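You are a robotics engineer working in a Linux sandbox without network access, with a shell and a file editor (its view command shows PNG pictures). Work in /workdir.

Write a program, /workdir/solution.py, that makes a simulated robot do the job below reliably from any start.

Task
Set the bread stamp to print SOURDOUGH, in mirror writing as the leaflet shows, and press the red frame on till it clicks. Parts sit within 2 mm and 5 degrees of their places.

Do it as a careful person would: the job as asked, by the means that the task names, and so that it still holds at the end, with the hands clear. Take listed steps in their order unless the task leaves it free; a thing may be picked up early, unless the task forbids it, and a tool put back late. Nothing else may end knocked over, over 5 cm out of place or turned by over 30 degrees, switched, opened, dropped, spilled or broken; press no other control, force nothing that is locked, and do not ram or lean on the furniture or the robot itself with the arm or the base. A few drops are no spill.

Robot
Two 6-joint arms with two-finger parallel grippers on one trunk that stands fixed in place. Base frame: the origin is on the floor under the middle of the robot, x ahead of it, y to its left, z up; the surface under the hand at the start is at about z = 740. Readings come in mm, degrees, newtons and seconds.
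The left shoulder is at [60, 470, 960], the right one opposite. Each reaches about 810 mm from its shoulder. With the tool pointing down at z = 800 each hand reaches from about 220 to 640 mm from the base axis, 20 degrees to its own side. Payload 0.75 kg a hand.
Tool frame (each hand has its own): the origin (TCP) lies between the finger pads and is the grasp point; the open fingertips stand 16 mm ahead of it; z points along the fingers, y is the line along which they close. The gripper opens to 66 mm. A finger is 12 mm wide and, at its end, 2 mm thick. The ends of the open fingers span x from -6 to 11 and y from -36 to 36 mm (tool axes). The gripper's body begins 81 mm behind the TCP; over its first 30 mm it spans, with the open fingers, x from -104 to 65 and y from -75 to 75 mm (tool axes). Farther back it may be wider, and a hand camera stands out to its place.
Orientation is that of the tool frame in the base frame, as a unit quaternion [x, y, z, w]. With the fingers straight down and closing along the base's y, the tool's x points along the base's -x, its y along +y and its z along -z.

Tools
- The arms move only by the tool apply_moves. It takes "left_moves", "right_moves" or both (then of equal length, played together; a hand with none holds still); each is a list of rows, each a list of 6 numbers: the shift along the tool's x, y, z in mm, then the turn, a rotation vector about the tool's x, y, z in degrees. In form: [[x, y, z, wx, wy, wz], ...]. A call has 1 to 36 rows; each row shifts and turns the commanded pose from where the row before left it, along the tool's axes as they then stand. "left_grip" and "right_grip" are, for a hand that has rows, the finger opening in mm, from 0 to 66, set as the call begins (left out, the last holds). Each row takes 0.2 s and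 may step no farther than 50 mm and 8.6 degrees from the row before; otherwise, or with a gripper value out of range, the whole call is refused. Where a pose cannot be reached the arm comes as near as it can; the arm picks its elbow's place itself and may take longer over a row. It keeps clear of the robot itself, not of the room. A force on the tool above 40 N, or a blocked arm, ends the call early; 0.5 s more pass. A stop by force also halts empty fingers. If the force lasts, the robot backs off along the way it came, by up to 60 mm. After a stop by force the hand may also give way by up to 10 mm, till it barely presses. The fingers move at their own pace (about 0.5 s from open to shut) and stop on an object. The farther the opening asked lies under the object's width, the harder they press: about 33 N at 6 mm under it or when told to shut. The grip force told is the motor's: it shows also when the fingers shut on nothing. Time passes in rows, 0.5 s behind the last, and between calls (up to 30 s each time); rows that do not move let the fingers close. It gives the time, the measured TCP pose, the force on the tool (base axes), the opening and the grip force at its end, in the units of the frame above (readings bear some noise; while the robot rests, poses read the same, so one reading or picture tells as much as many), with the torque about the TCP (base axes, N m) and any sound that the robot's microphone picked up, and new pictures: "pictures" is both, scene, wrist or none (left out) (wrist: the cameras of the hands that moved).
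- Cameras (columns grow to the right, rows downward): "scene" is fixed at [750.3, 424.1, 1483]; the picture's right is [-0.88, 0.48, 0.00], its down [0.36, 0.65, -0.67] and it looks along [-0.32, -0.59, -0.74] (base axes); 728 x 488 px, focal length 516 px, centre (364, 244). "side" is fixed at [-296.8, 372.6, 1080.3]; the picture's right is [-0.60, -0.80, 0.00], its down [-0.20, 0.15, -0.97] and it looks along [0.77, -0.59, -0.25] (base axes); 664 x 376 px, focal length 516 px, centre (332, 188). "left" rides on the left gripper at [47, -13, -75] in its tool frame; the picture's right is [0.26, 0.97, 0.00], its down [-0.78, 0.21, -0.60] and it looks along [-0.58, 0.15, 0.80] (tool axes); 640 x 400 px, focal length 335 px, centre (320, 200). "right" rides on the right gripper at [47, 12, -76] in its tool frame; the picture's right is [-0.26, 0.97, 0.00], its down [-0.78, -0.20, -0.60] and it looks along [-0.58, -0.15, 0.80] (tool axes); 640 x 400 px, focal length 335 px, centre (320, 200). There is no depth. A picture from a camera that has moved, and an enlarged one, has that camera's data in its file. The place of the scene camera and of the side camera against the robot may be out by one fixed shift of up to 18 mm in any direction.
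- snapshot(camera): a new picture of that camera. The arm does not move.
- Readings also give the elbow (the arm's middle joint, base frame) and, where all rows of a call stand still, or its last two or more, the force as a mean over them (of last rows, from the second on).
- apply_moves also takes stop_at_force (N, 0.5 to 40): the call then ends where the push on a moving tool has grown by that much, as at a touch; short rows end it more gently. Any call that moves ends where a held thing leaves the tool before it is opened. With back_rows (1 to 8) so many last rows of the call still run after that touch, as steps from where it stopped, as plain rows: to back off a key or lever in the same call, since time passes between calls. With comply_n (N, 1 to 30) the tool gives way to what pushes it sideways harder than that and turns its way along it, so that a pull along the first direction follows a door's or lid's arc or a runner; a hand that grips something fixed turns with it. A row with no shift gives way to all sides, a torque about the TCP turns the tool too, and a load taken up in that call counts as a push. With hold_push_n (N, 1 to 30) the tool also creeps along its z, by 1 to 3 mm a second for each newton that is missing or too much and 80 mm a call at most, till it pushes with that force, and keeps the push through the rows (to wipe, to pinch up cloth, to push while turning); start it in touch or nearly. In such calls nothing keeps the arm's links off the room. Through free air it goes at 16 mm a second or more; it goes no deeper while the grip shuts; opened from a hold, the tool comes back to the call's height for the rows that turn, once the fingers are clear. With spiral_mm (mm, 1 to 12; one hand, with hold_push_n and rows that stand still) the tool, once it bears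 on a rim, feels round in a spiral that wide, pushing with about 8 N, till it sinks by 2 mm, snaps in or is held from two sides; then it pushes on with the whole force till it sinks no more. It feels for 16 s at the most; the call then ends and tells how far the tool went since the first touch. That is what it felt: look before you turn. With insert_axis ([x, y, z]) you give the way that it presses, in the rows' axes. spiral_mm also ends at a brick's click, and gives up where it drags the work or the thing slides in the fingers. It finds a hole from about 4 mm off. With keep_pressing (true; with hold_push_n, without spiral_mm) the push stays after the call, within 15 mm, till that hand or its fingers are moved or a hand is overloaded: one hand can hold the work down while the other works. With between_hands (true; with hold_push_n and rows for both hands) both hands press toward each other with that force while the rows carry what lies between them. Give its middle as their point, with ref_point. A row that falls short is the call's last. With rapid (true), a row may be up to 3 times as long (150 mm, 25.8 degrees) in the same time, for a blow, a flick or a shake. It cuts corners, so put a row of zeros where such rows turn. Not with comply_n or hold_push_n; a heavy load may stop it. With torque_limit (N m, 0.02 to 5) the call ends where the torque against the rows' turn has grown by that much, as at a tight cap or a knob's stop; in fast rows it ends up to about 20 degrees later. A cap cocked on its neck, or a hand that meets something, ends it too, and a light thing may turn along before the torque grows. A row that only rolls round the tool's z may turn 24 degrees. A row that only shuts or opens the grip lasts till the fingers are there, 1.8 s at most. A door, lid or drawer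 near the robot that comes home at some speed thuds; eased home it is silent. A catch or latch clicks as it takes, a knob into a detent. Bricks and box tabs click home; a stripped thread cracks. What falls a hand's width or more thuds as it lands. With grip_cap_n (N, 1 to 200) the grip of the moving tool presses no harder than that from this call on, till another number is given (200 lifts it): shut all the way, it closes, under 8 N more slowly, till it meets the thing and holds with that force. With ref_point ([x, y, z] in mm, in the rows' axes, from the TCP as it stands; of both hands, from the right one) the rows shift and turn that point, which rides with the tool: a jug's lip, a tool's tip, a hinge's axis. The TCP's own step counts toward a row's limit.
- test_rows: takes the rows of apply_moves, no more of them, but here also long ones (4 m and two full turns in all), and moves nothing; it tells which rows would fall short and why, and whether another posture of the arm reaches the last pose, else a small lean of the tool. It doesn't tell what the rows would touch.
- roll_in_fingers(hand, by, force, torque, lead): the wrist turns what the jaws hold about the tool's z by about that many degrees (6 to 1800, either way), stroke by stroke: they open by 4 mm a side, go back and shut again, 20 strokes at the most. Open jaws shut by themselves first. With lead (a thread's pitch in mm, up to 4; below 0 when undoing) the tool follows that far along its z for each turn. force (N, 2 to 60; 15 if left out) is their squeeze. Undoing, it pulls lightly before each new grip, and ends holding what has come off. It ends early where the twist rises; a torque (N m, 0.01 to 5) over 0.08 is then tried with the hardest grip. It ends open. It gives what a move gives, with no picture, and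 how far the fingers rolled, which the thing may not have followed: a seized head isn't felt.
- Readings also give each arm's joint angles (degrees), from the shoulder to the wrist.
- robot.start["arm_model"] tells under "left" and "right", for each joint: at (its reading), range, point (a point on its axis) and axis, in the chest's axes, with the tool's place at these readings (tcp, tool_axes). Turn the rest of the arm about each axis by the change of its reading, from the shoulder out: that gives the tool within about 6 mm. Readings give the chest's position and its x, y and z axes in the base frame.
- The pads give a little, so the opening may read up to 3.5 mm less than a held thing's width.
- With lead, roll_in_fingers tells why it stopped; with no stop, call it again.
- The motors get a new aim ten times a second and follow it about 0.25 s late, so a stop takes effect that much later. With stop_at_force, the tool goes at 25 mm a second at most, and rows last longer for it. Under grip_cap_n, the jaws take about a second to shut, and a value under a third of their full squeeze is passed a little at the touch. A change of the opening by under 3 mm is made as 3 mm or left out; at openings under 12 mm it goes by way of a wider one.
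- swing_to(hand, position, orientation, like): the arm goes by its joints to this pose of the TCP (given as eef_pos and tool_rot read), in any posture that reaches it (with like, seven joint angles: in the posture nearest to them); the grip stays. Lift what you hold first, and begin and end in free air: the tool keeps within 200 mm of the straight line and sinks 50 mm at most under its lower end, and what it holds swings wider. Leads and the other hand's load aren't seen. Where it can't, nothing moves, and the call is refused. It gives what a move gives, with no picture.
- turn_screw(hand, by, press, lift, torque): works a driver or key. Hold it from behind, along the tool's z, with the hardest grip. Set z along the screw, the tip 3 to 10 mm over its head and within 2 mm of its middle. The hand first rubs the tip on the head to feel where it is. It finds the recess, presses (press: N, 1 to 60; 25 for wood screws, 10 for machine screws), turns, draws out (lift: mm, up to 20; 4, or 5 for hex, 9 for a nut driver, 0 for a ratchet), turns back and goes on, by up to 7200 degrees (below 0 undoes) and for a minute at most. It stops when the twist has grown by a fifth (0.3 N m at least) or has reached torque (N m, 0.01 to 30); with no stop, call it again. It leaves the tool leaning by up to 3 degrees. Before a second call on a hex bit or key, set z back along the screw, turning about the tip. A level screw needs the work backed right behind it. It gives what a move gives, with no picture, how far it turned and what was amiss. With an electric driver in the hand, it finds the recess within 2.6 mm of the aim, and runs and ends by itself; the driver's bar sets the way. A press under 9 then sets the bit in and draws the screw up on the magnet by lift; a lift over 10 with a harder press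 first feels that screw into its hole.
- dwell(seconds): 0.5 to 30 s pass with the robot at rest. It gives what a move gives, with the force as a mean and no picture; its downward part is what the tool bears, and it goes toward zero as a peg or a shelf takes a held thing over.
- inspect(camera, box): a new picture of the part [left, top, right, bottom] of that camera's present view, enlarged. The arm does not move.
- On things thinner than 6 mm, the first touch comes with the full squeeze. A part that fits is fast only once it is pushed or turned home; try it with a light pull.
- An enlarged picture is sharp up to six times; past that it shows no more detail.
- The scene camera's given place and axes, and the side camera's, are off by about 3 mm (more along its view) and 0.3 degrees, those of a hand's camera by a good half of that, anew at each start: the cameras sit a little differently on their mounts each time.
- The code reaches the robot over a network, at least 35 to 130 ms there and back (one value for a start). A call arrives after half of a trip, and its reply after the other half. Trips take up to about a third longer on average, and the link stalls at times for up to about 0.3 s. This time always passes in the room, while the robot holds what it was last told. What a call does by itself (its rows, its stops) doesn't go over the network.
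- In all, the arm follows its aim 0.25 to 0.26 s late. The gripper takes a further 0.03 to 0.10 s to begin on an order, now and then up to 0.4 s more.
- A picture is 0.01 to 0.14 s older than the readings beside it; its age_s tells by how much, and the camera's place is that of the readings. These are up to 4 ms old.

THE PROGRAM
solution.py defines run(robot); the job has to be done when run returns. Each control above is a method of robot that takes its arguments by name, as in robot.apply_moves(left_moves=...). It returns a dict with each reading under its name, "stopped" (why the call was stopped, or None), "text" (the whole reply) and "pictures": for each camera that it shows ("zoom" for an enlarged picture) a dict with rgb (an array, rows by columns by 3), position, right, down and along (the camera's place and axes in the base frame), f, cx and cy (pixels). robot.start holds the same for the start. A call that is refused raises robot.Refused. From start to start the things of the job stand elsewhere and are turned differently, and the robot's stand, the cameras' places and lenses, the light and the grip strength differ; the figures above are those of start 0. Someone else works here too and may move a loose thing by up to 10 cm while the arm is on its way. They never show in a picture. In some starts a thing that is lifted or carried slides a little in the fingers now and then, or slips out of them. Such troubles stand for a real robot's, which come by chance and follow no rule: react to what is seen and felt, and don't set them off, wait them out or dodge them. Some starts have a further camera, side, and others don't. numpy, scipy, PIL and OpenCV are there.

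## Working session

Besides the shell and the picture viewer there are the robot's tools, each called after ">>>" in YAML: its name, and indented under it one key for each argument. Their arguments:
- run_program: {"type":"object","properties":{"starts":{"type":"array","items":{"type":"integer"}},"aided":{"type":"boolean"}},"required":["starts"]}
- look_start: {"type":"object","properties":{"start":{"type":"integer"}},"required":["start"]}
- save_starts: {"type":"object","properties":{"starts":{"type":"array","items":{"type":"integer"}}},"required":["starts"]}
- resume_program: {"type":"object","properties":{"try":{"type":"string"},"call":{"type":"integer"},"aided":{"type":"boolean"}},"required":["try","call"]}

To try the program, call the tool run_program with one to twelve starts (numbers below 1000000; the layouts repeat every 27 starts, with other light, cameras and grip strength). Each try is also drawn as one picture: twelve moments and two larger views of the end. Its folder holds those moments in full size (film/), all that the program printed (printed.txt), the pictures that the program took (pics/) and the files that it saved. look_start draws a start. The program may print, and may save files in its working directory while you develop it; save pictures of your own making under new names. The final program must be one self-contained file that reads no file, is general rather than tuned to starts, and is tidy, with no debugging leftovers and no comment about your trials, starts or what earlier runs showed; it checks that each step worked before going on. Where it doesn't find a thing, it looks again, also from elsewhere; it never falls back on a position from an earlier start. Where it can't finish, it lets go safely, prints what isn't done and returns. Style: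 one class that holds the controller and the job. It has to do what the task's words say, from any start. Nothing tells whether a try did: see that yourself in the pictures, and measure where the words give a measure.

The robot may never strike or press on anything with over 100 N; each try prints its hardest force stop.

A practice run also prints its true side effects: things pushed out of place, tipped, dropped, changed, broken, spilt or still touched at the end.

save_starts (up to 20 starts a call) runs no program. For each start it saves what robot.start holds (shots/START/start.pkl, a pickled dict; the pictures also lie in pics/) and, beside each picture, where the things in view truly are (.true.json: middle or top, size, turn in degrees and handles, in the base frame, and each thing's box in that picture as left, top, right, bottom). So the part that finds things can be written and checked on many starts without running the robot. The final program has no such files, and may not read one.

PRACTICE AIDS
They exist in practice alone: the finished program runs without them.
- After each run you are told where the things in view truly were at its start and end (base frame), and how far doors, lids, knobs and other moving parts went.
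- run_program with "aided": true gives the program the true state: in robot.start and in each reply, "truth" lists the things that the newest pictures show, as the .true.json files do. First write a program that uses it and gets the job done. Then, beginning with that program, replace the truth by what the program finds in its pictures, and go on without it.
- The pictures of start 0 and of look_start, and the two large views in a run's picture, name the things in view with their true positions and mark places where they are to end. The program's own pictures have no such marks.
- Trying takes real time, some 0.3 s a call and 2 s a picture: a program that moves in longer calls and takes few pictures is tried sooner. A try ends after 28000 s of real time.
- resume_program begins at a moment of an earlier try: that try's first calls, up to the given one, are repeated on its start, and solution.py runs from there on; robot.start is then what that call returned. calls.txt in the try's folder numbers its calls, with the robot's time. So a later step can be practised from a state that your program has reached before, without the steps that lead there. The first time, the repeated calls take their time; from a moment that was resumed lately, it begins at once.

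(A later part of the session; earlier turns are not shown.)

```bash
cd /workdir; cat src/d_fit.py src/e_arm.py
```

```text
# ---------------------------------------------------------------- fitting a part to pictures

def project(view, points):
    """Pixels and depths of base-frame points."""
    offset = np.asarray(points, float) - view["position"]
    depth = np.maximum(offset @ view["along"], 1.0)
    pixels = np.stack([offset @ view["right"], offset @ view["down"]], -1) * (view["f"] / depth[..., None])
    return pixels + (view["cx"], view["cy"]), depth


def in_picture(view, pixels, border=0.0):
    size = np.array(view["rgb"].shape[1::-1])
    return ((pixels > border) & (pixels < size - border)).all(-1)


def colours_at(image, pixels):
    pixels = (pixels - 0.5).astype(np.float32)
    return cv2.remap(image, pixels[..., 0], pixels[..., 1], cv2.INTER_LINEAR, borderMode=cv2.BORDER_REPLICATE)


def edge_candidates(view, pose, rows, pivot, reach, blockers):
    """Search a picture across each edge sample. Gives the samples that can be seen, how a change of
    the pose moves them, and the offsets (mm) and strengths of the best colour steps near each."""
    points = carry(pose, rows[:, :3])
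    pixels, depth = project(view, points)
    seen = in_picture(view, pixels, 4) & (depth > 20)
    for solid, margin in itertools.chain(view["fingers"], blockers):
        seen &= ~hidden(points, view["position"], solid, margin)
    run = project(view, points + rows[:, 3:6] @ pose[:3, :3].T)[0] - pixels
    seen &= norm(run) > 0.2 * norm(rows[:, 3:6]) * view["f"] / depth
    if seen.sum() < 6:
        return None
    rows, points, pixels, depth, run = rows[seen], points[seen], pixels[seen], depth[seen], run[seen]
    normal = run[:, ::-1] * (1, -1) / norm(run)[:, None]
    across = project(view, points + 0.1 * rows[:, 6:9] @ pose[:3, :3].T)[0] - pixels
    normal *= np.where((normal * across).sum(1) < 0, -1, 1)[:, None]
    pixel_mm = depth / view["f"]
    stride = max(0.7, reach / np.median(pixel_mm) / 60)
    steps = np.arange(-(count := int(reach / np.median(pixel_mm) / stride) + 5), count + 1) * stride
    spots = pixels[:, None] + steps[:, None] * normal[:, None]
    image = view["rgb"].astype(np.float32)
    profile = np.mean([colours_at(image, spots + t * run[:, None]) for t in np.linspace(-1, 1, 7)], axis=0)
    level = ndimage.gaussian_filter1d(profile.mean(2), 2.5, axis=1) + 25
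    step = 4 * ndimage.gaussian_filter1d(profile, 1.3, axis=1, order=1)
    grey = step.mean(2)
    tint = step - grey[..., None] * profile / (profile.mean(2, keepdims=True) + 5)
    size = np.sqrt(grey ** 2 + 3 * (tint ** 2).sum(2))
    red = step[..., 0] - step[..., 1]
    kind = rows[:, 9, None]
    answer = np.select([kind == DARKER, kind == MOSTLY_DARKER, kind == LESS_RED],
                       [-grey, np.where(grey < 0, size, 0.3 * size), -red], size)
    left, middle, right = answer[:, :-2], answer[:, 1:-1], answer[:, 2:]
    peak = (middle > left) & (middle >= right) & (middle > 0) & in_picture(view, spots[:, 1:-1], 2)
    contrast = np.where(peak, middle / level[:, 1:-1], 0.0) ** 2
    strength = contrast / (contrast + np.where(kind == DARKER, 0.1, 0.06) ** 2)
    offset = steps[1:-1] + stride * 0.5 * (left - right) / np.minimum(left - 2 * middle + right, -1e-6)
    best = np.argsort(-contrast, axis=1)[:, :3 + int(reach)]
    pull = (normal @ [view["right"], view["down"]]
            - ((pixels - (view["cx"], view["cy"])) * normal).sum(1)[:, None] / view["f"] * view["along"])
    pull = pull @ pose[:3, :3]
    motion = np.c_[pull, np.radians(np.cross(rows[:, :3] - pivot, pull))]
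    return (rows, motion, np.take_along_axis(offset, best, 1) * pixel_mm[:, None],
            np.take_along_axis(strength, best, 1), pixel_mm)


def fit_part(views, edges, pose, pivot=(0, 0, 0), doubt=(8, 4), reaches=(4, 1.5, 0.8), blockers=()):
    """Move a part's pose till its edges lie on the pictures' edges.

    doubt is how far off the given pose may be (mm, degrees); reaches are the search widths of the
    rounds. Gives the pose, the share of the visible edge samples that were found, and those samples
    with how well each was found.
    """
    first, pivot = pose, np.array(pivot, float)
    prior = 1 / np.repeat(doubt, 3) ** 2
    chance = np.random.default_rng(0)
    for round_, reach in enumerate(reaches):
        found = [edge_candidates(view, pose, edges(carry(inv(pose), view["position"])), pivot, reach, blockers)
                 for view in views]
        found = [each for each in found if each is not None]
        if not found:
            return first, 0.0, np.zeros((0, 11))
        rows, motion, offset, strength, pixel_mm = (np.concatenate(part) for part in zip(*found))
        so_far = twist(inv(first @ shift(*pivot)) @ pose @ shift(*pivot))
        sharp = np.maximum(0.8 * pixel_mm, 0.12)
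        tries = np.zeros((40 if round_ == 0 else 8 if reach > 1 else 1, 6))
        tries[1:, :3] = chance.uniform(-0.8, 0.8, (len(tries) - 1, 3)) * reach * (1, 1, 0.3)
        tries[1:, 5] = chance.uniform(-0.5, 0.5, len(tries) - 1) * min(doubt[1], reach)
        for slack in np.geomspace(0.35 * reach, 0.1, 9):
            width = np.maximum(sharp, slack)
            miss = offset - (tries @ motion.T)[..., None]
            vote = strength * np.exp(-0.5 * (miss / width[:, None]) ** 2)
            share = vote / (vote.sum(2, keepdims=True) + 0.15) / (9 * width[:, None] ** 2)
            normal = (share.sum(2)[:, None] * motion.T) @ motion + np.diag(prior)
            wish = (share * miss).sum(2) @ motion - prior * (so_far + tries)
            tries += np.linalg.solve(normal, wish[..., None])[..., 0]
        miss = offset - (tries @ motion.T)[..., None]
        hits = (strength * np.exp(-0.5 * (miss / (sharp[:, None] + 0.05 * reach)) ** 2)).max(2)
        best = np.argmax(hits.sum(1) - 2 * ((so_far + tries) ** 2) @ prior)
        pose = pose @ shift(*pivot) @ untwist(tries[best]) @ shift(*-pivot)
    return pose, hits[best].mean(), np.c_[rows, hits[best]]


def evidence(fit):
    return (fit[2][:, 10] - 0.45).sum()


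def letter_scores(samples):
    """How well the glyph of each pocket's letter was found among the stamp's edge samples."""
    glyphs = samples[samples[:, 2] > BODY[2] - POCKET_DEPTH - 0.1]
    pockets = len(WORD) // 2 - np.round(glyphs[:, 0] / PITCH).astype(int)
    return np.bincount(pockets, glyphs[:, 10], len(WORD)) / np.maximum(np.bincount(pockets, None, len(WORD)), 8)


def locate_slab(view, edges, guess, pivot, blockers=()):
    """The pose of the block or the frame from a rough guess, or None. Since they look much the same
    all along, the fit has to beat those that lie farther on."""
    fits = []
    for across, along in itertools.product((0, -10, 10, -20, 20), (0, -10, 10)):
        fits.append(fit_part([view], edges, guess @ shift(along, across), pivot, (12, 4), (11, 4, 1.5, 0.8), blockers))
        if fits[-1][1] > 0.65 and evidence(fits[-1]) > 15:
            break
    nearest = max(fits, key=evidence)[0]
    fits = [fit_part([view], edges, nearest @ shift(k * PITCH / 3), pivot, (4, 1), (4, 1.5, 0.8), blockers)
            for k in range(-9, 10)]
    best = max(fits, key=evidence)
    second = max((fit for fit in fits if norm((fit[0] - best[0])[:3, 3]) > PITCH / 2), key=evidence, default=best)
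    DEBUG("pitch", [round(evidence(fit)) for fit in (second, best)], round(best[1], 2))
    return best[0] if best[1] > 0.55 and evidence(best) > max(10, evidence(second) + 5) else None


def locate_fallen_frame(view, guess, pivot):
    """The pose of a frame that may lie on other things or stand on its edge, from a rough guess, or None.
    The side that faces the camera counts as its top."""
    middle = shift(z=FRAME[2] / 2)
    leans = [*itertools.product((0, -30, 30), (0, -14, 14)), *itertools.product((-90, -60, 60, 90), [0])]
    starts = [guess @ middle @ turn(roll, pitch) @ inv(middle) for roll, pitch in leans]
    fits = [fit_part([view], frame_edges, start, pivot, (25, 12), (14, 8, 4, 1.5, 0.8))
            for start in starts if carry(inv(start), view["position"])[2] > 0]
    return locate_slab(view, frame_edges, max(fits, key=evidence)[0], pivot)


def shows_underside(view, pose):
    """Whether a close picture of an end of the frame shows the side on which its holes are countersunk."""
    def outline(eye):
        rows = frame_edges(eye)
        return rows[(np.abs(rows[:, :2]) > np.subtract(FRAME[:2], 3.0)).any(1)]

    pose, outline_score, _ = fit_part([view], outline, pose, (0, 0, 0), (1.0, 0.7), (2, 0.8))
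    _, score, samples = fit_part([view], lambda eye: FRAME_HOLES, pose, (0, 0, 0), (0.15, 0.02), (0.5,))
    DEBUG("hole", round(outline_score, 2), round(score, 2), len(samples))
    return outline_score > 0.5 and len(samples) > 0 and score < 0.35


def moved_view(pose, view):
    """The same picture with its camera carried by a pose."""
    axes = {name: pose[:3, :3] @ view[name] for name in ("right", "down", "along")}
    return {**view, **axes, "position": carry(pose, view["position"])}


def zoom_box(view, pixels):
    """A part of the picture that has its shape and holds these pixels."""
    size = np.array(view["rgb"].shape[1::-1])
    low, high = np.clip(pixels.min(0), 0, size), np.clip(pixels.max(0), 0, size)
    span = size * np.clip(((high - low) / size).max(), 1 / 5, 1)
    corner = np.clip((low + high - span) / 2, 0, size - span)
    return [int(value) for value in np.r_[corner, corner + span].round()]

# ---------------------------------------------------------------- the arm and its gripper

UPPER_ARM, FOREARM, HAND = 305.9, 300.0, 199.7
DOWN = turn(y=180)
# Joints: yaw, shoulder (from upright), elbow, forearm roll, wrist pitch, wrist spin.
JOINT_LOW = np.array([-120.0, -60.0, 14.0, -150.0, 15.0, -170.0])
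JOINT_HIGH = np.array([120.0, 79.0, 150.0, 150.0, 122.0, 170.0])
JOINT_EASE = np.array([20.0, 12.0, 25.0, 50.0, 22.0, 15.0])      # a joint nearer to its end than this is strained

# Corners of a finger in the tool frame; y counts outward from its pad.
FINGER = np.array([(-5, 0, 17), (6, 0, 17), (-5, 2, 17), (6, 2, 17), (15.4, 0, -35), (19, 19, -37), (-20, 0, -62),
                   (-20, 19, -62)], float)
KNUCKLE = np.array([(15.4, 5, -35), (19, 19, -37), (24, 5, -43), (24, 26, -43), (24, 5, -58), (24, 26, -58),
                    (-17, 5, -46), (-17, 26, -58)], float)


def tool_pose(joints, shoulder):
    yaw, lift, bend, roll, pitch, spin = joints
    return (shift(*shoulder) @ turn(z=yaw) @ turn(y=lift) @ shift(z=UPPER_ARM) @ turn(y=bend) @ shift(z=FOREARM)
            @ turn(z=roll) @ turn(y=pitch) @ turn(z=spin) @ shift(z=HAND))


def lag(angles, ways):
    """How far the joints come to rest from their aims, by weight and by friction against their ways."""
    load = np.sin(np.radians(angles[1]))
    sag = np.array([0.0, 0.33 + 1.2 * load, 0.55, 0.0, 0.0, 0.0])
    return sag - ways * np.array([0.22, 0.36 + 0.58 * load, 0.4, 0.2, 0.1, 0.3])


def joint_angles(poses, shoulder):
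    """Joint angles for one tool pose or many; out of reach, the elbow comes out straight."""
    x, y, z = np.moveaxis(poses[..., :3, 3] - HAND * poses[..., :3, 2] - shoulder, -1, 0)
    yaw, out = np.arctan2(y, x), np.hypot(x, y)
    bend = np.arccos(np.clip((out ** 2 + z ** 2 - UPPER_ARM ** 2 - FOREARM ** 2) / (2 * UPPER_ARM * FOREARM), -1, 1))
    lift = np.arctan2(out, z) - np.arctan2(FOREARM * np.sin(bend), UPPER_ARM + FOREARM * np.cos(bend))
    level, slope = np.sin(lift + bend), np.cos(lift + bend)
    forearm = np.stack([np.cos(yaw) * slope, np.sin(yaw) * slope, -level, -np.sin(yaw), np.cos(yaw), 0 * yaw,
                        np.cos(yaw) * level, np.sin(yaw) * level, slope], -1)
    wrist = forearm.reshape(*yaw.shape, 3, 3) @ poses[..., :3, :3]
    roll = np.arctan2(wrist[..., 1, 2], wrist[..., 0, 2])
    spin = np.arctan2(wrist[..., 2, 1], -wrist[..., 2, 0])
    return np.degrees(np.stack([yaw, lift, bend, roll, np.arccos(np.clip(wrist[..., 2, 2], -1, 1)), spin], -1))


def nudged(angles, goal, shoulder):
    """Joint angles that take the fingertips to the place and heading of a nearby pose while the two
    stickiest joints, yaw and elbow, stay as they are. The tool leans a little for it."""
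    def miss(trial):
        pose = tool_pose(trial, shoulder)
        return np.r_[carry(pose, 22 * UP) - carry(goal, 22 * UP), twist(pose @ inv(goal))[5]]

    ways = np.eye(6)[[1, 3, 4, 5]]
    for _ in range(2):
        slopes = np.array([miss(angles + 0.1 * way) - miss(angles) for way in ways]).T / 0.1
        angles = angles - np.linalg.lstsq(slopes, miss(angles), rcond=1e-3)[0] @ ways
    return angles


def between(start, end, step=45.0, angle=8.0):
    """Poses along the straight way from start to end, without start."""
    way = end[:3, 3] - start[:3, 3]
    spin = twist(inv(start) @ end)[3:]
    count = max(1, int(np.ceil(max(norm(way) / step, norm(spin) / angle))))
    return [shift(*way * part) @ start @ turn(*spin * part) for part in np.arange(1, count + 1) / count]


def finger_corners(corners, width):
    return [(corners + (0, width / 2, 0)) * (1, side, 1) for side in (-1, 1)]


def finger_shapes(width):
    return finger_corners(FINGER, width) + finger_corners(KNUCKLE, width)


def solids(pose, shapes, margin):
    """Convex solids, given by their corners in a pose's frame, as things that block the view."""
    return [(planes(carry(pose, corners)), margin) for corners in shapes]


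HANDS = ("left", "right")
TRAVEL_Z = TABLE_Z + 110
SETTLING_ROWS = 2


def strain(poses, shoulder):
    """How awkward poses are for an arm; endless where it cannot take them."""
    angles = joint_angles(poses, shoulder)
    room = np.minimum(angles - JOINT_LOW, JOINT_HIGH - angles)
    return np.where((room > 0).all(-1), (np.clip(1 - room / JOINT_EASE, 0, 1) ** 2).sum(-1), np.inf)
```

```bash
cd /workdir; cat src/f_find.py src/g_plan.py; cat dev/dbg.py dev/full.py dev/drop.py
```

```text
# ---------------------------------------------------------------- finding things in pictures

CELL = 4.0
MAP_LOW = np.array([240.0, -700.0])
MAP_SHAPE = (140, 270)


def table_grid(height, step=CELL):
    """Points over the whole table map, at a height above the table; rows run along x."""
    cells = np.indices(np.multiply(MAP_SHAPE, CELL / step).astype(int)).transpose(1, 2, 0)
    return np.dstack([MAP_LOW + (cells + 0.5) * step, np.full(cells.shape[:2], TABLE_Z + height)])


def map_values(table_map, points):
    cells = np.clip(((points[..., :2] - MAP_LOW) / CELL).astype(int), 0, np.subtract(MAP_SHAPE, 1))
    return table_map[cells[..., 0], cells[..., 1]]


def clear_mask(view, shapes, border=5):
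    """Where a picture is not covered by these solids."""
    mask = np.ones(view["rgb"].shape[:2], np.uint8)
    for corners in shapes:
        cv2.fillConvexPoly(mask, cv2.convexHull(project(view, corners)[0].astype(np.int32)), 0)
    return ndimage.minimum_filter(mask, 2 * border + 1)


def shows(view, points, steepest=62.0, border=2):
    """Which points a picture shows, from no flatter than this angle off the upright."""
    pixels, depth = project(view, points)
    sight = view["position"] - points
    inside = in_picture(view, pixels, border) & (sight[..., 2] > np.cos(np.radians(steepest)) * norm(sight))
    columns, rows = np.where(inside[..., None], pixels, 0).astype(int).T
    return inside & (view["clear"][rows, columns].T > 0)


def sampled(view, points, blur=0.0):
    image = view["rgb"].astype(np.float32)
    return colours_at(cv2.GaussianBlur(image, (0, 0), blur) if blur else image, project(view, points)[0])


def tints(view, height):
    """Map of how much redder and how much more saturated than the table a picture is, and where it can tell."""
    points = table_grid(height)
    shown = shows(view, points)
    red, green, blue = np.log(sampled(view, points, 1.0) + 4).transpose(2, 0, 1)
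    redness, saturation = red - green - 0.57 * (green - blue), red - blue
    middle = shown & (np.abs(points[..., 0] - 450) < 190) & (np.abs(points[..., 1] + 150) < 450)
    if middle.sum() < 200:
        return redness, saturation, shown & False
    wood = middle & (saturation > np.percentile(saturation[middle], 25)) & (green > np.percentile(green[middle], 20))
    return redness - np.median(redness[wood]), saturation - np.median(saturation[wood]), shown


def bare_table(view):
    """Map of where a picture shows bare table (1), something else (-1) or nothing (0)."""
    redness, saturation, shown = tints(view, 0.0)
    return shown * np.where((np.abs(redness) < 0.07) & (np.abs(saturation) < 0.2), 1, -1)


def slab_guesses(view, name, height, filled=False):
    """Rough poses of the block or the frame at a height above the table, from where a picture shows
    its colour. The middle of a block that has letters in it may have any colour."""
    half_x, half_y, _ = BLOCK if name == "block" else FRAME
    window = WINDOW if name == "frame" else (WINDOW[0], MOUTH[1]) if filled else (0, 0)
    redness, _, shown = tints(view, height + FRAME[2] * (name == "frame") - 2)
    share = np.clip((redness - 0.04) / 0.08, 0, 1) * (redness < 0.55) if name == "block" else redness > 0.55
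    votes = np.float32(shown * (2.0 * share - 0.7))
    x, y = (np.indices((71, 71)) - 35) * CELL
    best = np.full(MAP_SHAPE, -np.inf)
    angles = np.zeros(MAP_SHAPE)
    for angle in np.arange(-180, 0, 4.0):
        along, across = np.abs(np.tensordot(turn(z=-angle)[:2, :2], [x, y], 1))
        outer = np.clip(0.5 - np.maximum(along - half_x, across - half_y) / CELL, 0, 1)
        solid = outer * np.clip(0.5 + np.maximum(along - window[0], across - window[1]) / CELL, 0, 1)
        around = (np.maximum(along - half_x, across - half_y) < 10) - (solid if name == "frame" else outer)
        score = cv2.filter2D(votes, -1, np.float32((solid - 0.5 * around) / solid.sum()),
                             borderType=cv2.BORDER_CONSTANT)
        angles[score > best] = angle
        best = np.maximum(best, score)
    peaks = np.argwhere((best == ndimage.maximum_filter(best, 15)) & (best > 0.45))
    peaks = sorted(map(tuple, peaks), key=lambda cell: -best[cell])[:3]
    return [shift(*table_grid(height)[cell]) @ turn(z=angles[cell]) for cell in peaks]


def red_bars(view):
    """Level poses along whatever long red things a picture shows."""
    redness, _, shown = tints(view, FRAME[1])
    red = shown & (redness > 0.55)
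    labels, count = ndimage.label(ndimage.binary_dilation(red, iterations=2))
    bars = [cv2.minAreaRect(np.float32(table_grid(0.0)[red & (labels == k + 1), :2])) for k in range(count)]
    return [shift(*middle, TABLE_Z + FRAME[1] - FRAME[2] / 2) @ turn(z=angle + 90 * np.argmax(sides))
            for middle, sides, angle in bars if max(sides) > 1.2 * FRAME[0]]


GLYPH_STEP = 0.75
GLYPH_HALF = 16


def glyph_patterns():
    """Every glyph at every ten degrees, as zero-mean patterns with the masks of their faces."""
    x, y = (np.indices((2 * GLYPH_HALF + 1,) * 2).reshape(2, -1) - GLYPH_HALF) * GLYPH_STEP
    labels, patterns, masks = [], [], []
    for letter, (field, _, _) in OUTLINES.items():
        for angle in range(0, 180 if letter in SYMMETRIC else 360, 10):
            u, v = turn(z=-angle)[:2, :2] @ [x, y]
            mask = (np.abs(u) < BODY[0] - 0.3) & (np.abs(v) < BODY[1] - 0.3)
            distance = ndimage.map_coordinates(field, (np.array([v, u]) + 10) * len(field) / 20, order=1)
            pattern = np.clip(distance - 0.2, -0.9, 0.9)
            pattern = mask * (pattern - pattern[mask].mean())
            labels.append((letter, angle))
            patterns.append(pattern / norm(pattern))
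            masks.append(mask)
    return labels, np.array(patterns, np.float32), np.array(masks, np.float32)


GLYPH_LABELS, GLYPH_PATTERNS, GLYPH_MASKS = glyph_patterns()


def glyph_matches(view, pose, span, letters=GLYPHS):
    """How well each glyph matches near a letter's pose: (likeness, letter, pose), the best first."""
    count = int(span / GLYPH_STEP)
    x, y = (np.indices((2 * (count + GLYPH_HALF) + 1,) * 2) - count - GLYPH_HALF) * GLYPH_STEP
    points = carry(pose, np.dstack([x, y, np.full(x.shape, GLYPH_TOP - 1.3)]))
    pixels_per_step = GLYPH_STEP * view["f"] / project(view, pose[:3, 3])[1]
    grey = np.sqrt(sampled(view, points, 0.4 * pixels_per_step).mean(2))
    windows = np.lib.stride_tricks.sliding_window_view(grey - grey.mean(), (2 * GLYPH_HALF + 1,) * 2)
    windows = windows.reshape(-1, GLYPH_PATTERNS.shape[1])
    chosen = [k for k, (letter, _) in enumerate(GLYPH_LABELS) if letter in letters]
    masks = GLYPH_MASKS[chosen]
    spread = windows ** 2 @ masks.T - (windows @ masks.T) ** 2 / masks.sum(1)
    likeness = windows @ GLYPH_PATTERNS[chosen].T / np.sqrt(np.maximum(spread, 0) + 0.05 * masks.sum(1))
    best = {}
    for k in np.argsort(likeness.max(0)):
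        letter, angle = GLYPH_LABELS[chosen[k]]
        place = (np.array(divmod(likeness[:, k].argmax(), 2 * count + 1)) - count) * GLYPH_STEP
        best[letter] = likeness[:, k].max(), letter, pose @ shift(*place) @ turn(z=angle)
    return sorted(best.values(), key=lambda match: -match[0])


def dark_spots(view):
    """Places on the table where a picture shows small dark marks at the height of the glyphs."""
    points = table_grid(GLYPH_TOP - 1.3, 1.0)
    grey = sampled(view, points).mean(2) + 5
    shown = shows(view, points[2::4, 2::4])
    darkness = 1 - grey / cv2.morphologyEx(grey, cv2.MORPH_CLOSE, np.ones((11, 11), np.uint8))
    darkness = cv2.GaussianBlur(darkness, (0, 0), 4.5)[2::4, 2::4]
    peaks = (darkness == ndimage.maximum_filter(darkness, 5)) & (darkness > 0.1)
    return table_grid(0.0)[peaks & ndimage.binary_erosion(shown)]


def fit_letter(view, letter, pose, doubt, reaches, blockers=()):
    return fit_part([view], lambda eye: letter_edges(letter, eye), pose, (0, 0, 22), doubt, reaches, blockers)[:2]


def read_letter(view, pose, span, letters=GLYPHS):
    """The letter that stands near a pose, as (letter, pose), or None."""
    matches = glyph_matches(view, pose, span, letters)
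    fits = []
    for likeness, letter, guess in matches[:3]:
        if likeness < max(0.45, matches[0][0] - 0.12):
            break
        # A round glyph seen at a slant tells little of its heading.
        for angle in (0, 30, -30, 60, -60, 90) if letter == "O" else (0, 20, -20):
            fitted, score = fit_letter(view, letter, guess @ turn(z=angle), (10, 5), (3, 1.5, 1.0, 0.5))
            fits.append((score + likeness, score, letter, fitted))
            if score > 0.7:
                break
    _, score, letter, fitted = max(fits, key=lambda fit: fit[0], default=(0, 0, None, None))
    return (letter, fitted) if score > 0.55 else None

# ---------------------------------------------------------------- grasps and room for the hand

PAD = 11.0                          # the middle of the pads' hold, along the tool's z
HOVER = 55.0
RELAY_COST = 0.7
MOST_STEPS, MOST_SETBACKS = 90, 12
PLATFORM_X, PLATFORM_Z = 190.0, 836.0       # the robot's own deck


def grasp_pose(lowest, spin, tilt, along=0.0):
    """A tool pose in a part's frame, with the fingertips' lowest corner at a given height."""
    height = lowest + 6 * np.cos(np.radians(tilt)) + 5.5 * abs(np.sin(np.radians(tilt)))
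    return shift(along, 0, height) @ turn(z=spin) @ DOWN @ turn(y=tilt) @ shift(z=-PAD)


def grasp_set(lowest, *families):
    """Grasps for all the (spins, tilts, places) given, with how unwelcome each is: leaning, askew or off the middle."""
    choices = [choice for family in families for choice in itertools.product(*family)]
    costs = [0.5 * (tilt / 30) ** 2 + (wrap(spin, 90) / 25) ** 2 + (place / 90) ** 2 for spin, tilt, place in choices]
    return np.array([grasp_pose(lowest, *choice) for choice in choices]), np.array(costs)


ASKEW = [quarter + off for quarter in range(0, 360, 90) for off in (-24, -12, 0, 12, 24)]
END_BAR = (FRAME[0] + WINDOW[0]) / 2
# For each kind of part: the grasps that it can be fitted with, and those that will do to move it.
FITTING = {"letter": grasp_set(11.5, ((0, 180), range(-30, 31, 5), [0])),
           "frame": grasp_set(2.5, ((0, 180), range(-25, 1, 5), range(-15, 16, 15)))}
MOVING = {"letter": grasp_set(11.5, (ASKEW, range(-49, 50, 7), [0])),
          "frame": grasp_set(2.5, ((0, 180), range(-42, 43, 7), range(-90, 91, 18)),
                             ((90, 270), range(-42, 43, 7), (-END_BAR, END_BAR)))}
# The frame is turned over by an end, which the hand takes at a slant and swings across till it stands on its edge.
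TURNING = grasp_set(2.5, ((90, 270), [38], (-END_BAR, END_BAR)))
ON_EDGE = [shift(0, side * FRAME[1], FRAME[1]) @ turn(x=side * 92) for side in (-1, 1)]
PRESSES = grasp_set(FRAME[2] + 1, ((0, 180), range(-25, 11, 5), [0]))
BOXES = {
    "letter": [FOOT_BOX, box((-BODY[0], BODY[0]), (-BODY[1], BODY[1]), (0, GLYPH_TOP))],
    "block": [box((-BLOCK[0], BLOCK[0]), (-BLOCK[1], BLOCK[1]), (-BLOCK[2], 0)),
              box((-PIN[0] - 3, PIN[0] + 3), (-3, 3), (0, PIN[2]))],
    "frame": [box((-FRAME[0], FRAME[0]), (-FRAME[1], FRAME[1]), (0, FRAME[2]))],
}
SHAPES = {                          # what a carried part hides
    "letter": BOXES["letter"],
    "frame": [box(*bar, (0, FRAME[2])) * (side, side, 1) for side in (-1, 1)
              for bar in [((-FRAME[0], FRAME[0]), (WINDOW[1], FRAME[1])), ((WINDOW[0], FRAME[0]), (-FRAME[1], FRAME[1]))]],
}


def stamp_shapes(count):
    """The block and the row of so many letters in it."""
    row = box((pocket_x(count - 1) - BODY[0], pocket_x(0) + BODY[0]), (-BODY[1], BODY[1]), (0, GLYPH_TOP - POCKET_DEPTH))
    return BOXES["block"][:1] + [row] * (count > 0)


def kind_of(part):
    return "letter" if part["name"] in GLYPHS else part["name"]


def shell(corners, step):
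    """Points along all the lines between some corners."""
    lines = [np.linspace(a, b, int(norm(b - a) / step) + 2) for a, b in itertools.combinations(corners, 2)]
    return np.unique((np.vstack(lines) * 2 / step).round(), axis=0) * step / 2


GRIPPER_BODY = np.vstack([shell(box((-104, 65), (-75, 75), (-81, -81)), 16), shell(box((-104, 65), (-75, 75), (-170, -170)), 40),
                          shell(box((30, 65), (-32, 32), (-68, -68)), 16)])
FINGER_SHELL = np.vstack([shell(FINGER, 4), KNUCKLE])


def distance_to(points, parts):
    """How far each point is from the nearest of some parts."""
    nearest = np.full(points.shape[:-1], 200.0)
    for part in parts:
        local = carry(inv(part["pose"]), points)
        for corners in BOXES[kind_of(part)]:
            beyond = np.maximum(corners.min(0) - local, local - corners.max(0))
            nearest = np.minimum(nearest, norm(np.maximum(beyond, 0)) + np.minimum(beyond.max(-1), 0))
    return nearest


def span_of(part, grasp):
    """How wide a part is between the fingers."""
    if part["name"] == "frame" and abs(grasp[0, 1]) > 0.9:
        return FRAME[0] - WINDOW[0]
    return np.ptp(BOXES[kind_of(part)][-1] @ grasp[:3, 1])


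def opening_for(part, grasp):
    return span_of(part, grasp) + 13


def keep_out_heights(views, parts):
    """Heights over the table map that the hand must stay above, for all but the job's own parts.
    Whatever is not bare table is taken to rise steeply from its edge, as the leaflet does."""
    seen = np.array([bare_table(view) for view in views])
    points = table_grid(5.0)
    bare = (seen > 0).any(0)
    unknown = ~bare & (distance_to(points, parts) > 24) & (points[..., 0] > 262)
    unknown &= (seen < 0).any(0) | (points[..., 0] > 640)
    unknown = ndimage.binary_opening(unknown, np.ones((4, 4)))
    heights = np.where(ndimage.binary_dilation(unknown), 22 + 2.2 * CELL * ndimage.distance_transform_edt(unknown), 0)
    wall = ((seen < 0).any(0) & ~bare).sum(0) > 2 * bare.sum(0) + 5
    heights[:, :max(np.flatnonzero(wall[:40]), default=15) + 1] = 1000
    return TABLE_Z + heights


def same_letter(one, other):
    """Whether two sightings from different places are of the same letter."""
    apart = norm(one["pose"][:2, 3] - other["pose"][:2, 3])
    turned = abs(wrap(heading(one["pose"]) - heading(other["pose"]), 180 if one["name"] in SYMMETRIC else 360))
    return apart < 8 or (one["name"] == other["name"] and apart < 45 and turned < 14)

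import pickle,time,glob
np.set_printoptions(precision=2,suppress=True,linewidth=200)
import builtins
def print(*a):
    with open('dbg.txt','a') as f: builtins.print(*a,file=f)
    if str(a[0]).startswith(('END','Done','Not done')): builtins.print(*a)
def DEBUG(*a): print('      ',*a)
class Counted:
    def __init__(s,robot): s.r=robot; s.n=0; s.start=robot.start; s.Refused=robot.Refused
    def __getattr__(s,name):
        def call(**k):
            s.n+=1; r=getattr(s.r,name)(**k)
            heard=[l for l in r.get('text','').split('\n') if any(w in l.lower() for w in ('sound','heard','click','thud'))]
            if heard or r.get('stopped'): print('HEARD',s.n,heard,r.get('stopped'),{k:v for k,v in r.items() if 'sound' in k})
            return r
        return call
class Dev(StampSetter):
    def __init__(s,robot,resume=None):
        s.n=0; s.log=[]
        if resume:
            s.clicked=s.framed=False; s.missing=None; s.failures=[]; s.upside_down=False; s.spares=[]; s.unchecked=[]; s.__dict__.update(pickle.load(open(resume,'rb'))); s.robot=Counted(robot); s.robot.n=int(resume[-7:-4])
            if 'left_eef_pos' in robot.start: s.note(robot.start)
        else: super().__init__(Counted(robot))
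    def checkpoint(s,what):
        print('      checkpoint',s.robot.n,what)
        d={k:v for k,v in s.__dict__.items() if k not in('robot','outlooks','overviews','log')}
        d['state']={k:v for k,v in s.state.items() if k!='pictures'}
        pickle.dump(d,open(f'ck{s.robot.n:03d}.pkl','wb'))
    def view(s,hand,points=None):
        v=super().view(hand,points); s.n+=1; v['n']=s.n
        pickle.dump({**v,'clear':np.packbits(v['clear']),'rgb':cv2.imencode('.png',v['rgb'])[1],'tool':s.pose(hand),'read':s.reading[hand],'width':s.width(hand),'hand':hand,'load':s.load,'block':s.block,'frame':s.frame,'seated':s.seated},open(f'v{s.n:03d}.pkl','wb'))
        return v
    def follow(s,hand,path,grip=None,**o):
        q0=joint_angles(s.reading[hand],s.shoulder[hand]); a0=joint_angles(s.aim[hand],s.shoulder[hand])
        super().follow(hand,path,grip,**o); r=True
        q=joint_angles(s.reading[hand],s.shoulder[hand]); a=joint_angles(s.aim[hand],s.shoulder[hand])
        s.log.append((hand,s.state['t'],q0,a0,np.array(path),a,q,s.state[hand+'_contact_force'],r,s.width(hand),s.load and s.load['name'],0))
        e=s.reading[hand][:3,3]-tool_pose(path[-1],s.shoulder[hand])[:3,3]
        print(f"   t={s.state['t']:.1f} #{s.robot.n} {hand[0]} n={len(path)} err",e,'q',q-path[-1],'F',s.state[hand+'_contact_force'])
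    def debug(s,*a):
        if a[0]=='survey': s.overviews=a[1]
        else: print(f'      v{s.n}',*a)
    def step(s):
        s.checkpoint('step'); return super().step()
    def survey(s):
        super().survey()
        print('SURVEY t',s.state['t'],' '.join(f"{l['name']}:{l['pose'][0,3]:.0f},{l['pose'][1,3]:.0f},{heading(l['pose']):.0f}" for l in s.parts()))
        pickle.dump((s.overviews,s.letters,s.block,s.frame),open('ov.pkl','wb'))
    def take(s,hand,part,grasp):
        g=grasp@DOWN; tilt=np.degrees(np.arcsin(grasp[2,0])); spin=np.degrees(np.arctan2(-grasp[0,1],grasp[1,1]))
        print('TAKE',hand,part['name'],part['pose'][:2,3].round(),round(heading(part['pose'])),f'spin {spin:.0f} tilt {tilt:.0f} x {grasp[0,3]:.0f}','q',s.joints_for(hand,part['pose']@grasp).round(),'cpu',round(time.process_time(),1))
        super().take(hand,part,grasp); print('   width',s.width(hand))
    def sight_load(s,view):
        g=s.load['grip']; r=super().sight_load(view); d=twist(inv(g)@s.load['grip'])
        if np.abs(d).max()>.7: s.debug('load moved',d)
        return r
    def dump(s): pickle.dump(s.log,open('log.pkl','wb'))
def run(robot):
    s=Dev(robot)
    try: s.work()
    finally: s.dump(); print('END',s.seated,s.framed,s.clicked,s.state['t'])
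class Dropper(Dev):
    """practice only: lets the frame fall on purpose"""
    drops=0; most=2; rng=None
    def insert(s,hand,goal):
        if s.load['name']=='frame' and s.drops<s.most:
            if s.rng is None: s.rng=np.random.default_rng(int(abs(s.state['t'])*10))
            r=s.rng; s.drops+=1; mode=r.choice(3,p=[.5,.3,.2]) if s.spares else 0
            for _ in range(300):
                if mode==0: p=shift(*r.uniform(-35,35,2))@shift(*s.block['pose'][:2,3],TABLE_Z+r.uniform(75,100))@turn(z=heading(goal)+r.uniform(-60,60))
                elif mode==1: p=shift(*r.uniform(-40,40,2))@shift(*s.spares[r.integers(len(s.spares))]['pose'][:2,3],TABLE_Z+r.uniform(75,100))@turn(z=r.uniform(0,360))
                else: p=shift(r.uniform(350,520),r.uniform(-400,100),TABLE_Z+110)@turn(z=r.uniform(0,360))@turn(x=r.choice([-45,45]))
                p=p@turn(*r.uniform(-8,8,2)); t=p@inv(s.load['grip'])
                if strain(t,s.shoulder[hand])<.6 and carry(p,BOXES['frame'][0])[:,0].min()>270 and s.headroom(hand,t)>5: break
            s.travel(hand,t); print('DROP mode',mode,twist(p).round())
            s.set_grip(hand,62); s.set_grip(hand,0); raise RuntimeError('dropped on purpose')
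        super().insert(hand,goal)
def run(robot):
    s=Dropper(robot)
    try: s.work()
    finally: s.dump(); print('END',s.seated,s.framed,s.clicked,s.state['t'])
```

```bash
cd /workdir; ls runs | tail -50 | tr '\n' ' '; cat dev/lib.py; cat dev/show.py; grep -n "checkpoint\|Setback\|TAKE\|seated" runs/029_start63/dbg.txt | sed -n 1,60p
```

```text
024_start42 024_start43 024_start44 024_start45 024_start46 025_start42 026_start42 027_start47 027_start48 027_start49 027_start50 027_start51 027_start52 027_start53 027_start54 027_start55 027_start56 027_start57 027_start58 028_start45 029_start59 029_start60 029_start61 029_start62 029_start63 029_start64 029_start65 029_start66 029_start67 029_start68 030_start61 031_start61 032_start66 033_start61 034_start61 035_start66 036_start69 036_start70 036_start71 036_start72 036_start73 036_start74 036_start75 036_start76 036_start77 036_start78 036_start79 036_start80 037_start77 038_start77 import glob,pickle,sys,json,time,os
for f in sorted(glob.glob('/workdir/src/[a-g]_*.py')): exec(compile(open(f).read(),f,'exec'))
np.set_printoptions(precision=2,suppress=True,linewidth=200)
def draw(view,pose,rows,im=None,k=1):
    if im is None: im=cv2.resize(view['rgb'],None,fx=k,fy=k,interpolation=cv2.INTER_CUBIC)
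    a=project(view,carry(pose,rows[:,:3]-rows[:,3:6]))[0]*k-.5;b=project(view,carry(pose,rows[:,:3]+rows[:,3:6]))[0]*k-.5
    for i,(p,q) in enumerate(zip(a,b)):
        if np.abs(p).max()>5000: continue
        h=rows[i,10] if rows.shape[1]>10 else 1
        cv2.line(im,tuple((p*16).astype(int).tolist()),tuple((q*16).astype(int).tolist()),(0,255,0) if h>0.4 else (255,0,255),1,cv2.LINE_AA,4)
    return im
def tile(ims,cols,out='/tmp/a.png',k=1):
    if k!=1: ims=[cv2.resize(i,None,fx=k,fy=k,interpolation=cv2.INTER_AREA) for i in ims]
    h=max(i.shape[0] for i in ims);w=max(i.shape[1] for i in ims); M=np.zeros((h*((len(ims)+cols-1)//cols),w*cols,3),np.uint8)
    for n,i in enumerate(ims):
        if i.ndim==2: i=np.dstack([i]*3)
        M[n//cols*h:n//cols*h+i.shape[0],n%cols*w:n%cols*w+i.shape[1]]=i
    cv2.imwrite(out,M[...,::-1])
def text(im,s,y=14):
    cv2.putText(im,s,(3,y),0,.5,(0,0,0),3); cv2.putText(im,s,(3,y),0,.5,(255,255,0),1); return im
def loadv(run,n):
    d=run if os.path.isdir(str(run)) else glob.glob(f'/workdir/runs/{run}*')[0]
    v=pickle.load(open(f'{d}/v{n:03d}.pkl','rb')); v['rgb']=cv2.imdecode(v['rgb'],1)
    if v['clear'].ndim==1: v['clear']=np.unpackbits(v['clear']).reshape(v['rgb'].shape[:2])
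    return v

def DEBUG(*a): print('      ',*a)

def camera_pose(view):
    pose = shift(*view["position"])
    pose[:3, :3] = Rotation.from_matrix(np.c_[view["right"], view["down"], view["along"]]).as_matrix()
    return pose
exec(open('/workdir/dev/lib.py').read())
# show.py run:n,n run:n ... [cols]
ims=[]
for a in sys.argv[1:-1]:
    run,ns=a.split(':')
    for n in map(int,ns.split(',')):
        v=loadv(run,n); ims.append(text(cv2.resize(v['rgb'],(480,300),interpolation=cv2.INTER_AREA),f'{run} v{n}'))
tile(ims,int(sys.argv[-1]))
1:      checkpoint 0 step
16:      checkpoint 54 step
17:TAKE right S [405. -31.] 118 spin 180 tilt -0 x 0 q [ 52.  68.  43.  -1.  70. 114.] cpu 18.3
32:Setback: the block is not where it was
33:      checkpoint 72 step
36:      checkpoint 76 step
42:      checkpoint 84 step
43:TAKE right S [ 300. -160.] 0 spin -0 tilt 10 x 2 q [49. 41. 97. 10. 46. 41.] cpu 26.5
75:      v52 seated [0.87 0.   0.   0.   0.   0.   0.   0.   0.  ]
76:      checkpoint 111 step
77:TAKE right O [376.  27.] 52 spin -0 tilt -15 x -3 q [58. 61. 58. -3. 45.  7.] cpu 28.9
112:      v63 seated [0.53 0.7  0.   0.   0.   0.   0.   0.   0.  ]
113:      checkpoint 140 step
114:TAKE right U [ 332. -322.] 50 spin -0 tilt 20 x 4 q [ 33.  39. 104.  -7.  56. -13.] cpu 32.2
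167:      v79 seated [0.77 0.73 0.78 0.   0.   0.   0.   0.   0.  ]
168:      checkpoint 179 step
169:TAKE right R [ 381. -189.] 72 spin -0 tilt 25 x 5 q [ 46.  57.  68. -11.  78. -22.] cpu 36.2
200:      v89 seated [0.   0.85 0.84 0.85 0.   0.   0.   0.   0.  ]
201:      checkpoint 206 step
202:TAKE right D [399. -83.] -118 spin 90 tilt -0 x -0 q [49. 57. 64.  0. 59. 76.] cpu 41.2
214:      checkpoint 222 step
215:TAKE right D [420. -40.] 180 spin 180 tilt -30 x 6 q [ 60.  57.  70. -41.  42.  88.] cpu 41.9
233:Setback: the block cannot be made out
234:      checkpoint 239 step
237:      checkpoint 243 step
243:      checkpoint 251 step
244:TAKE right D [ 372. -160.] 120 spin -0 tilt 30 x 5 q [ 57.  53.  78. -30.  64. -45.] cpu 57.9
306:Setback: the block cannot be made out
307:      checkpoint 299 step
322:      checkpoint 346 step
323:TAKE left O [498. 170.] 85 spin -0 tilt 30 x 5 q [-23.  58.  70. -39.  51. -84.] cpu 129.8
368:Setback: the O would not go into its place
369:      checkpoint 383 step
376:      checkpoint 392 step
377:TAKE left O [420.   8.] 180 spin 180 tilt -30 x 6 q [-60.  60.  63.  35.  42. -85.] cpu 139.3
416:Setback: the block cannot be made out
417:      checkpoint 425 step
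420:      checkpoint 429 step
421:TAKE left U [574. 104.] -36 spin -0 tilt -20 x -4 q [-35.  69.  41.  -3.  53.   3.] cpu 164.2
456:      v190 seated [0.   0.   0.   0.02 0.46 0.76 0.63 0.   0.  ]
457:      checkpoint 459 step
458:TAKE right G [ 379. -412.] 129 spin -90 tilt 7 x -0 q [ 11.  32. 113.  -2.  38. -26.] cpu 170.6
470:      checkpoint 477 step
471:TAKE left G [420. -16.] 0 spin -0 tilt -25 x -5 q [-60.  68.  45.  24.  57. -72.] cpu 171.1
504:      v203 seated [0.   0.   0.   0.   0.36 0.91 0.49 0.68 0.  ]
505:      checkpoint 507 step
506:TAKE right H [ 286. -254.] 25 spin -0 tilt 7 x 1 q [ 43.  32. 113.   1.  39.  17.] cpu 177.4
519:      checkpoint 525 step
520:TAKE left H [420. -16.] -90 spin -0 tilt -20 x -4 q [-48.  66.  50. -19.  51.  52.] cpu 178.0
548:      v215 seated [0.   0.   0.   0.   0.   0.42 0.93 0.64 0.8 ]
549:      checkpoint 552 step
550:TAKE right frame [ 589. -247.] -94 spin 180 tilt -25 x 20 q [ 13.  63.  58.  30.  53. -91.] cpu 183.8
564:Setback: dropped on purpose
565:      checkpoint 569 step
566:Setback: the frame is not in the fingers
567:      checkpoint 569 step
572:      checkpoint 574 step
573:TAKE right frame [378. -47.] -75 spin 180 tilt -25 x 5 q [ 44.  55.  77.  38.  41. -89.] cpu 192.3
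583:Setback: the frame is upside down
584:      checkpoint 584 step
```

```bash
cd /workdir; python3 dev/show.py 029_start63:96,98,100,104,105,106,107,108,109 3
```

```text
(no output)
```

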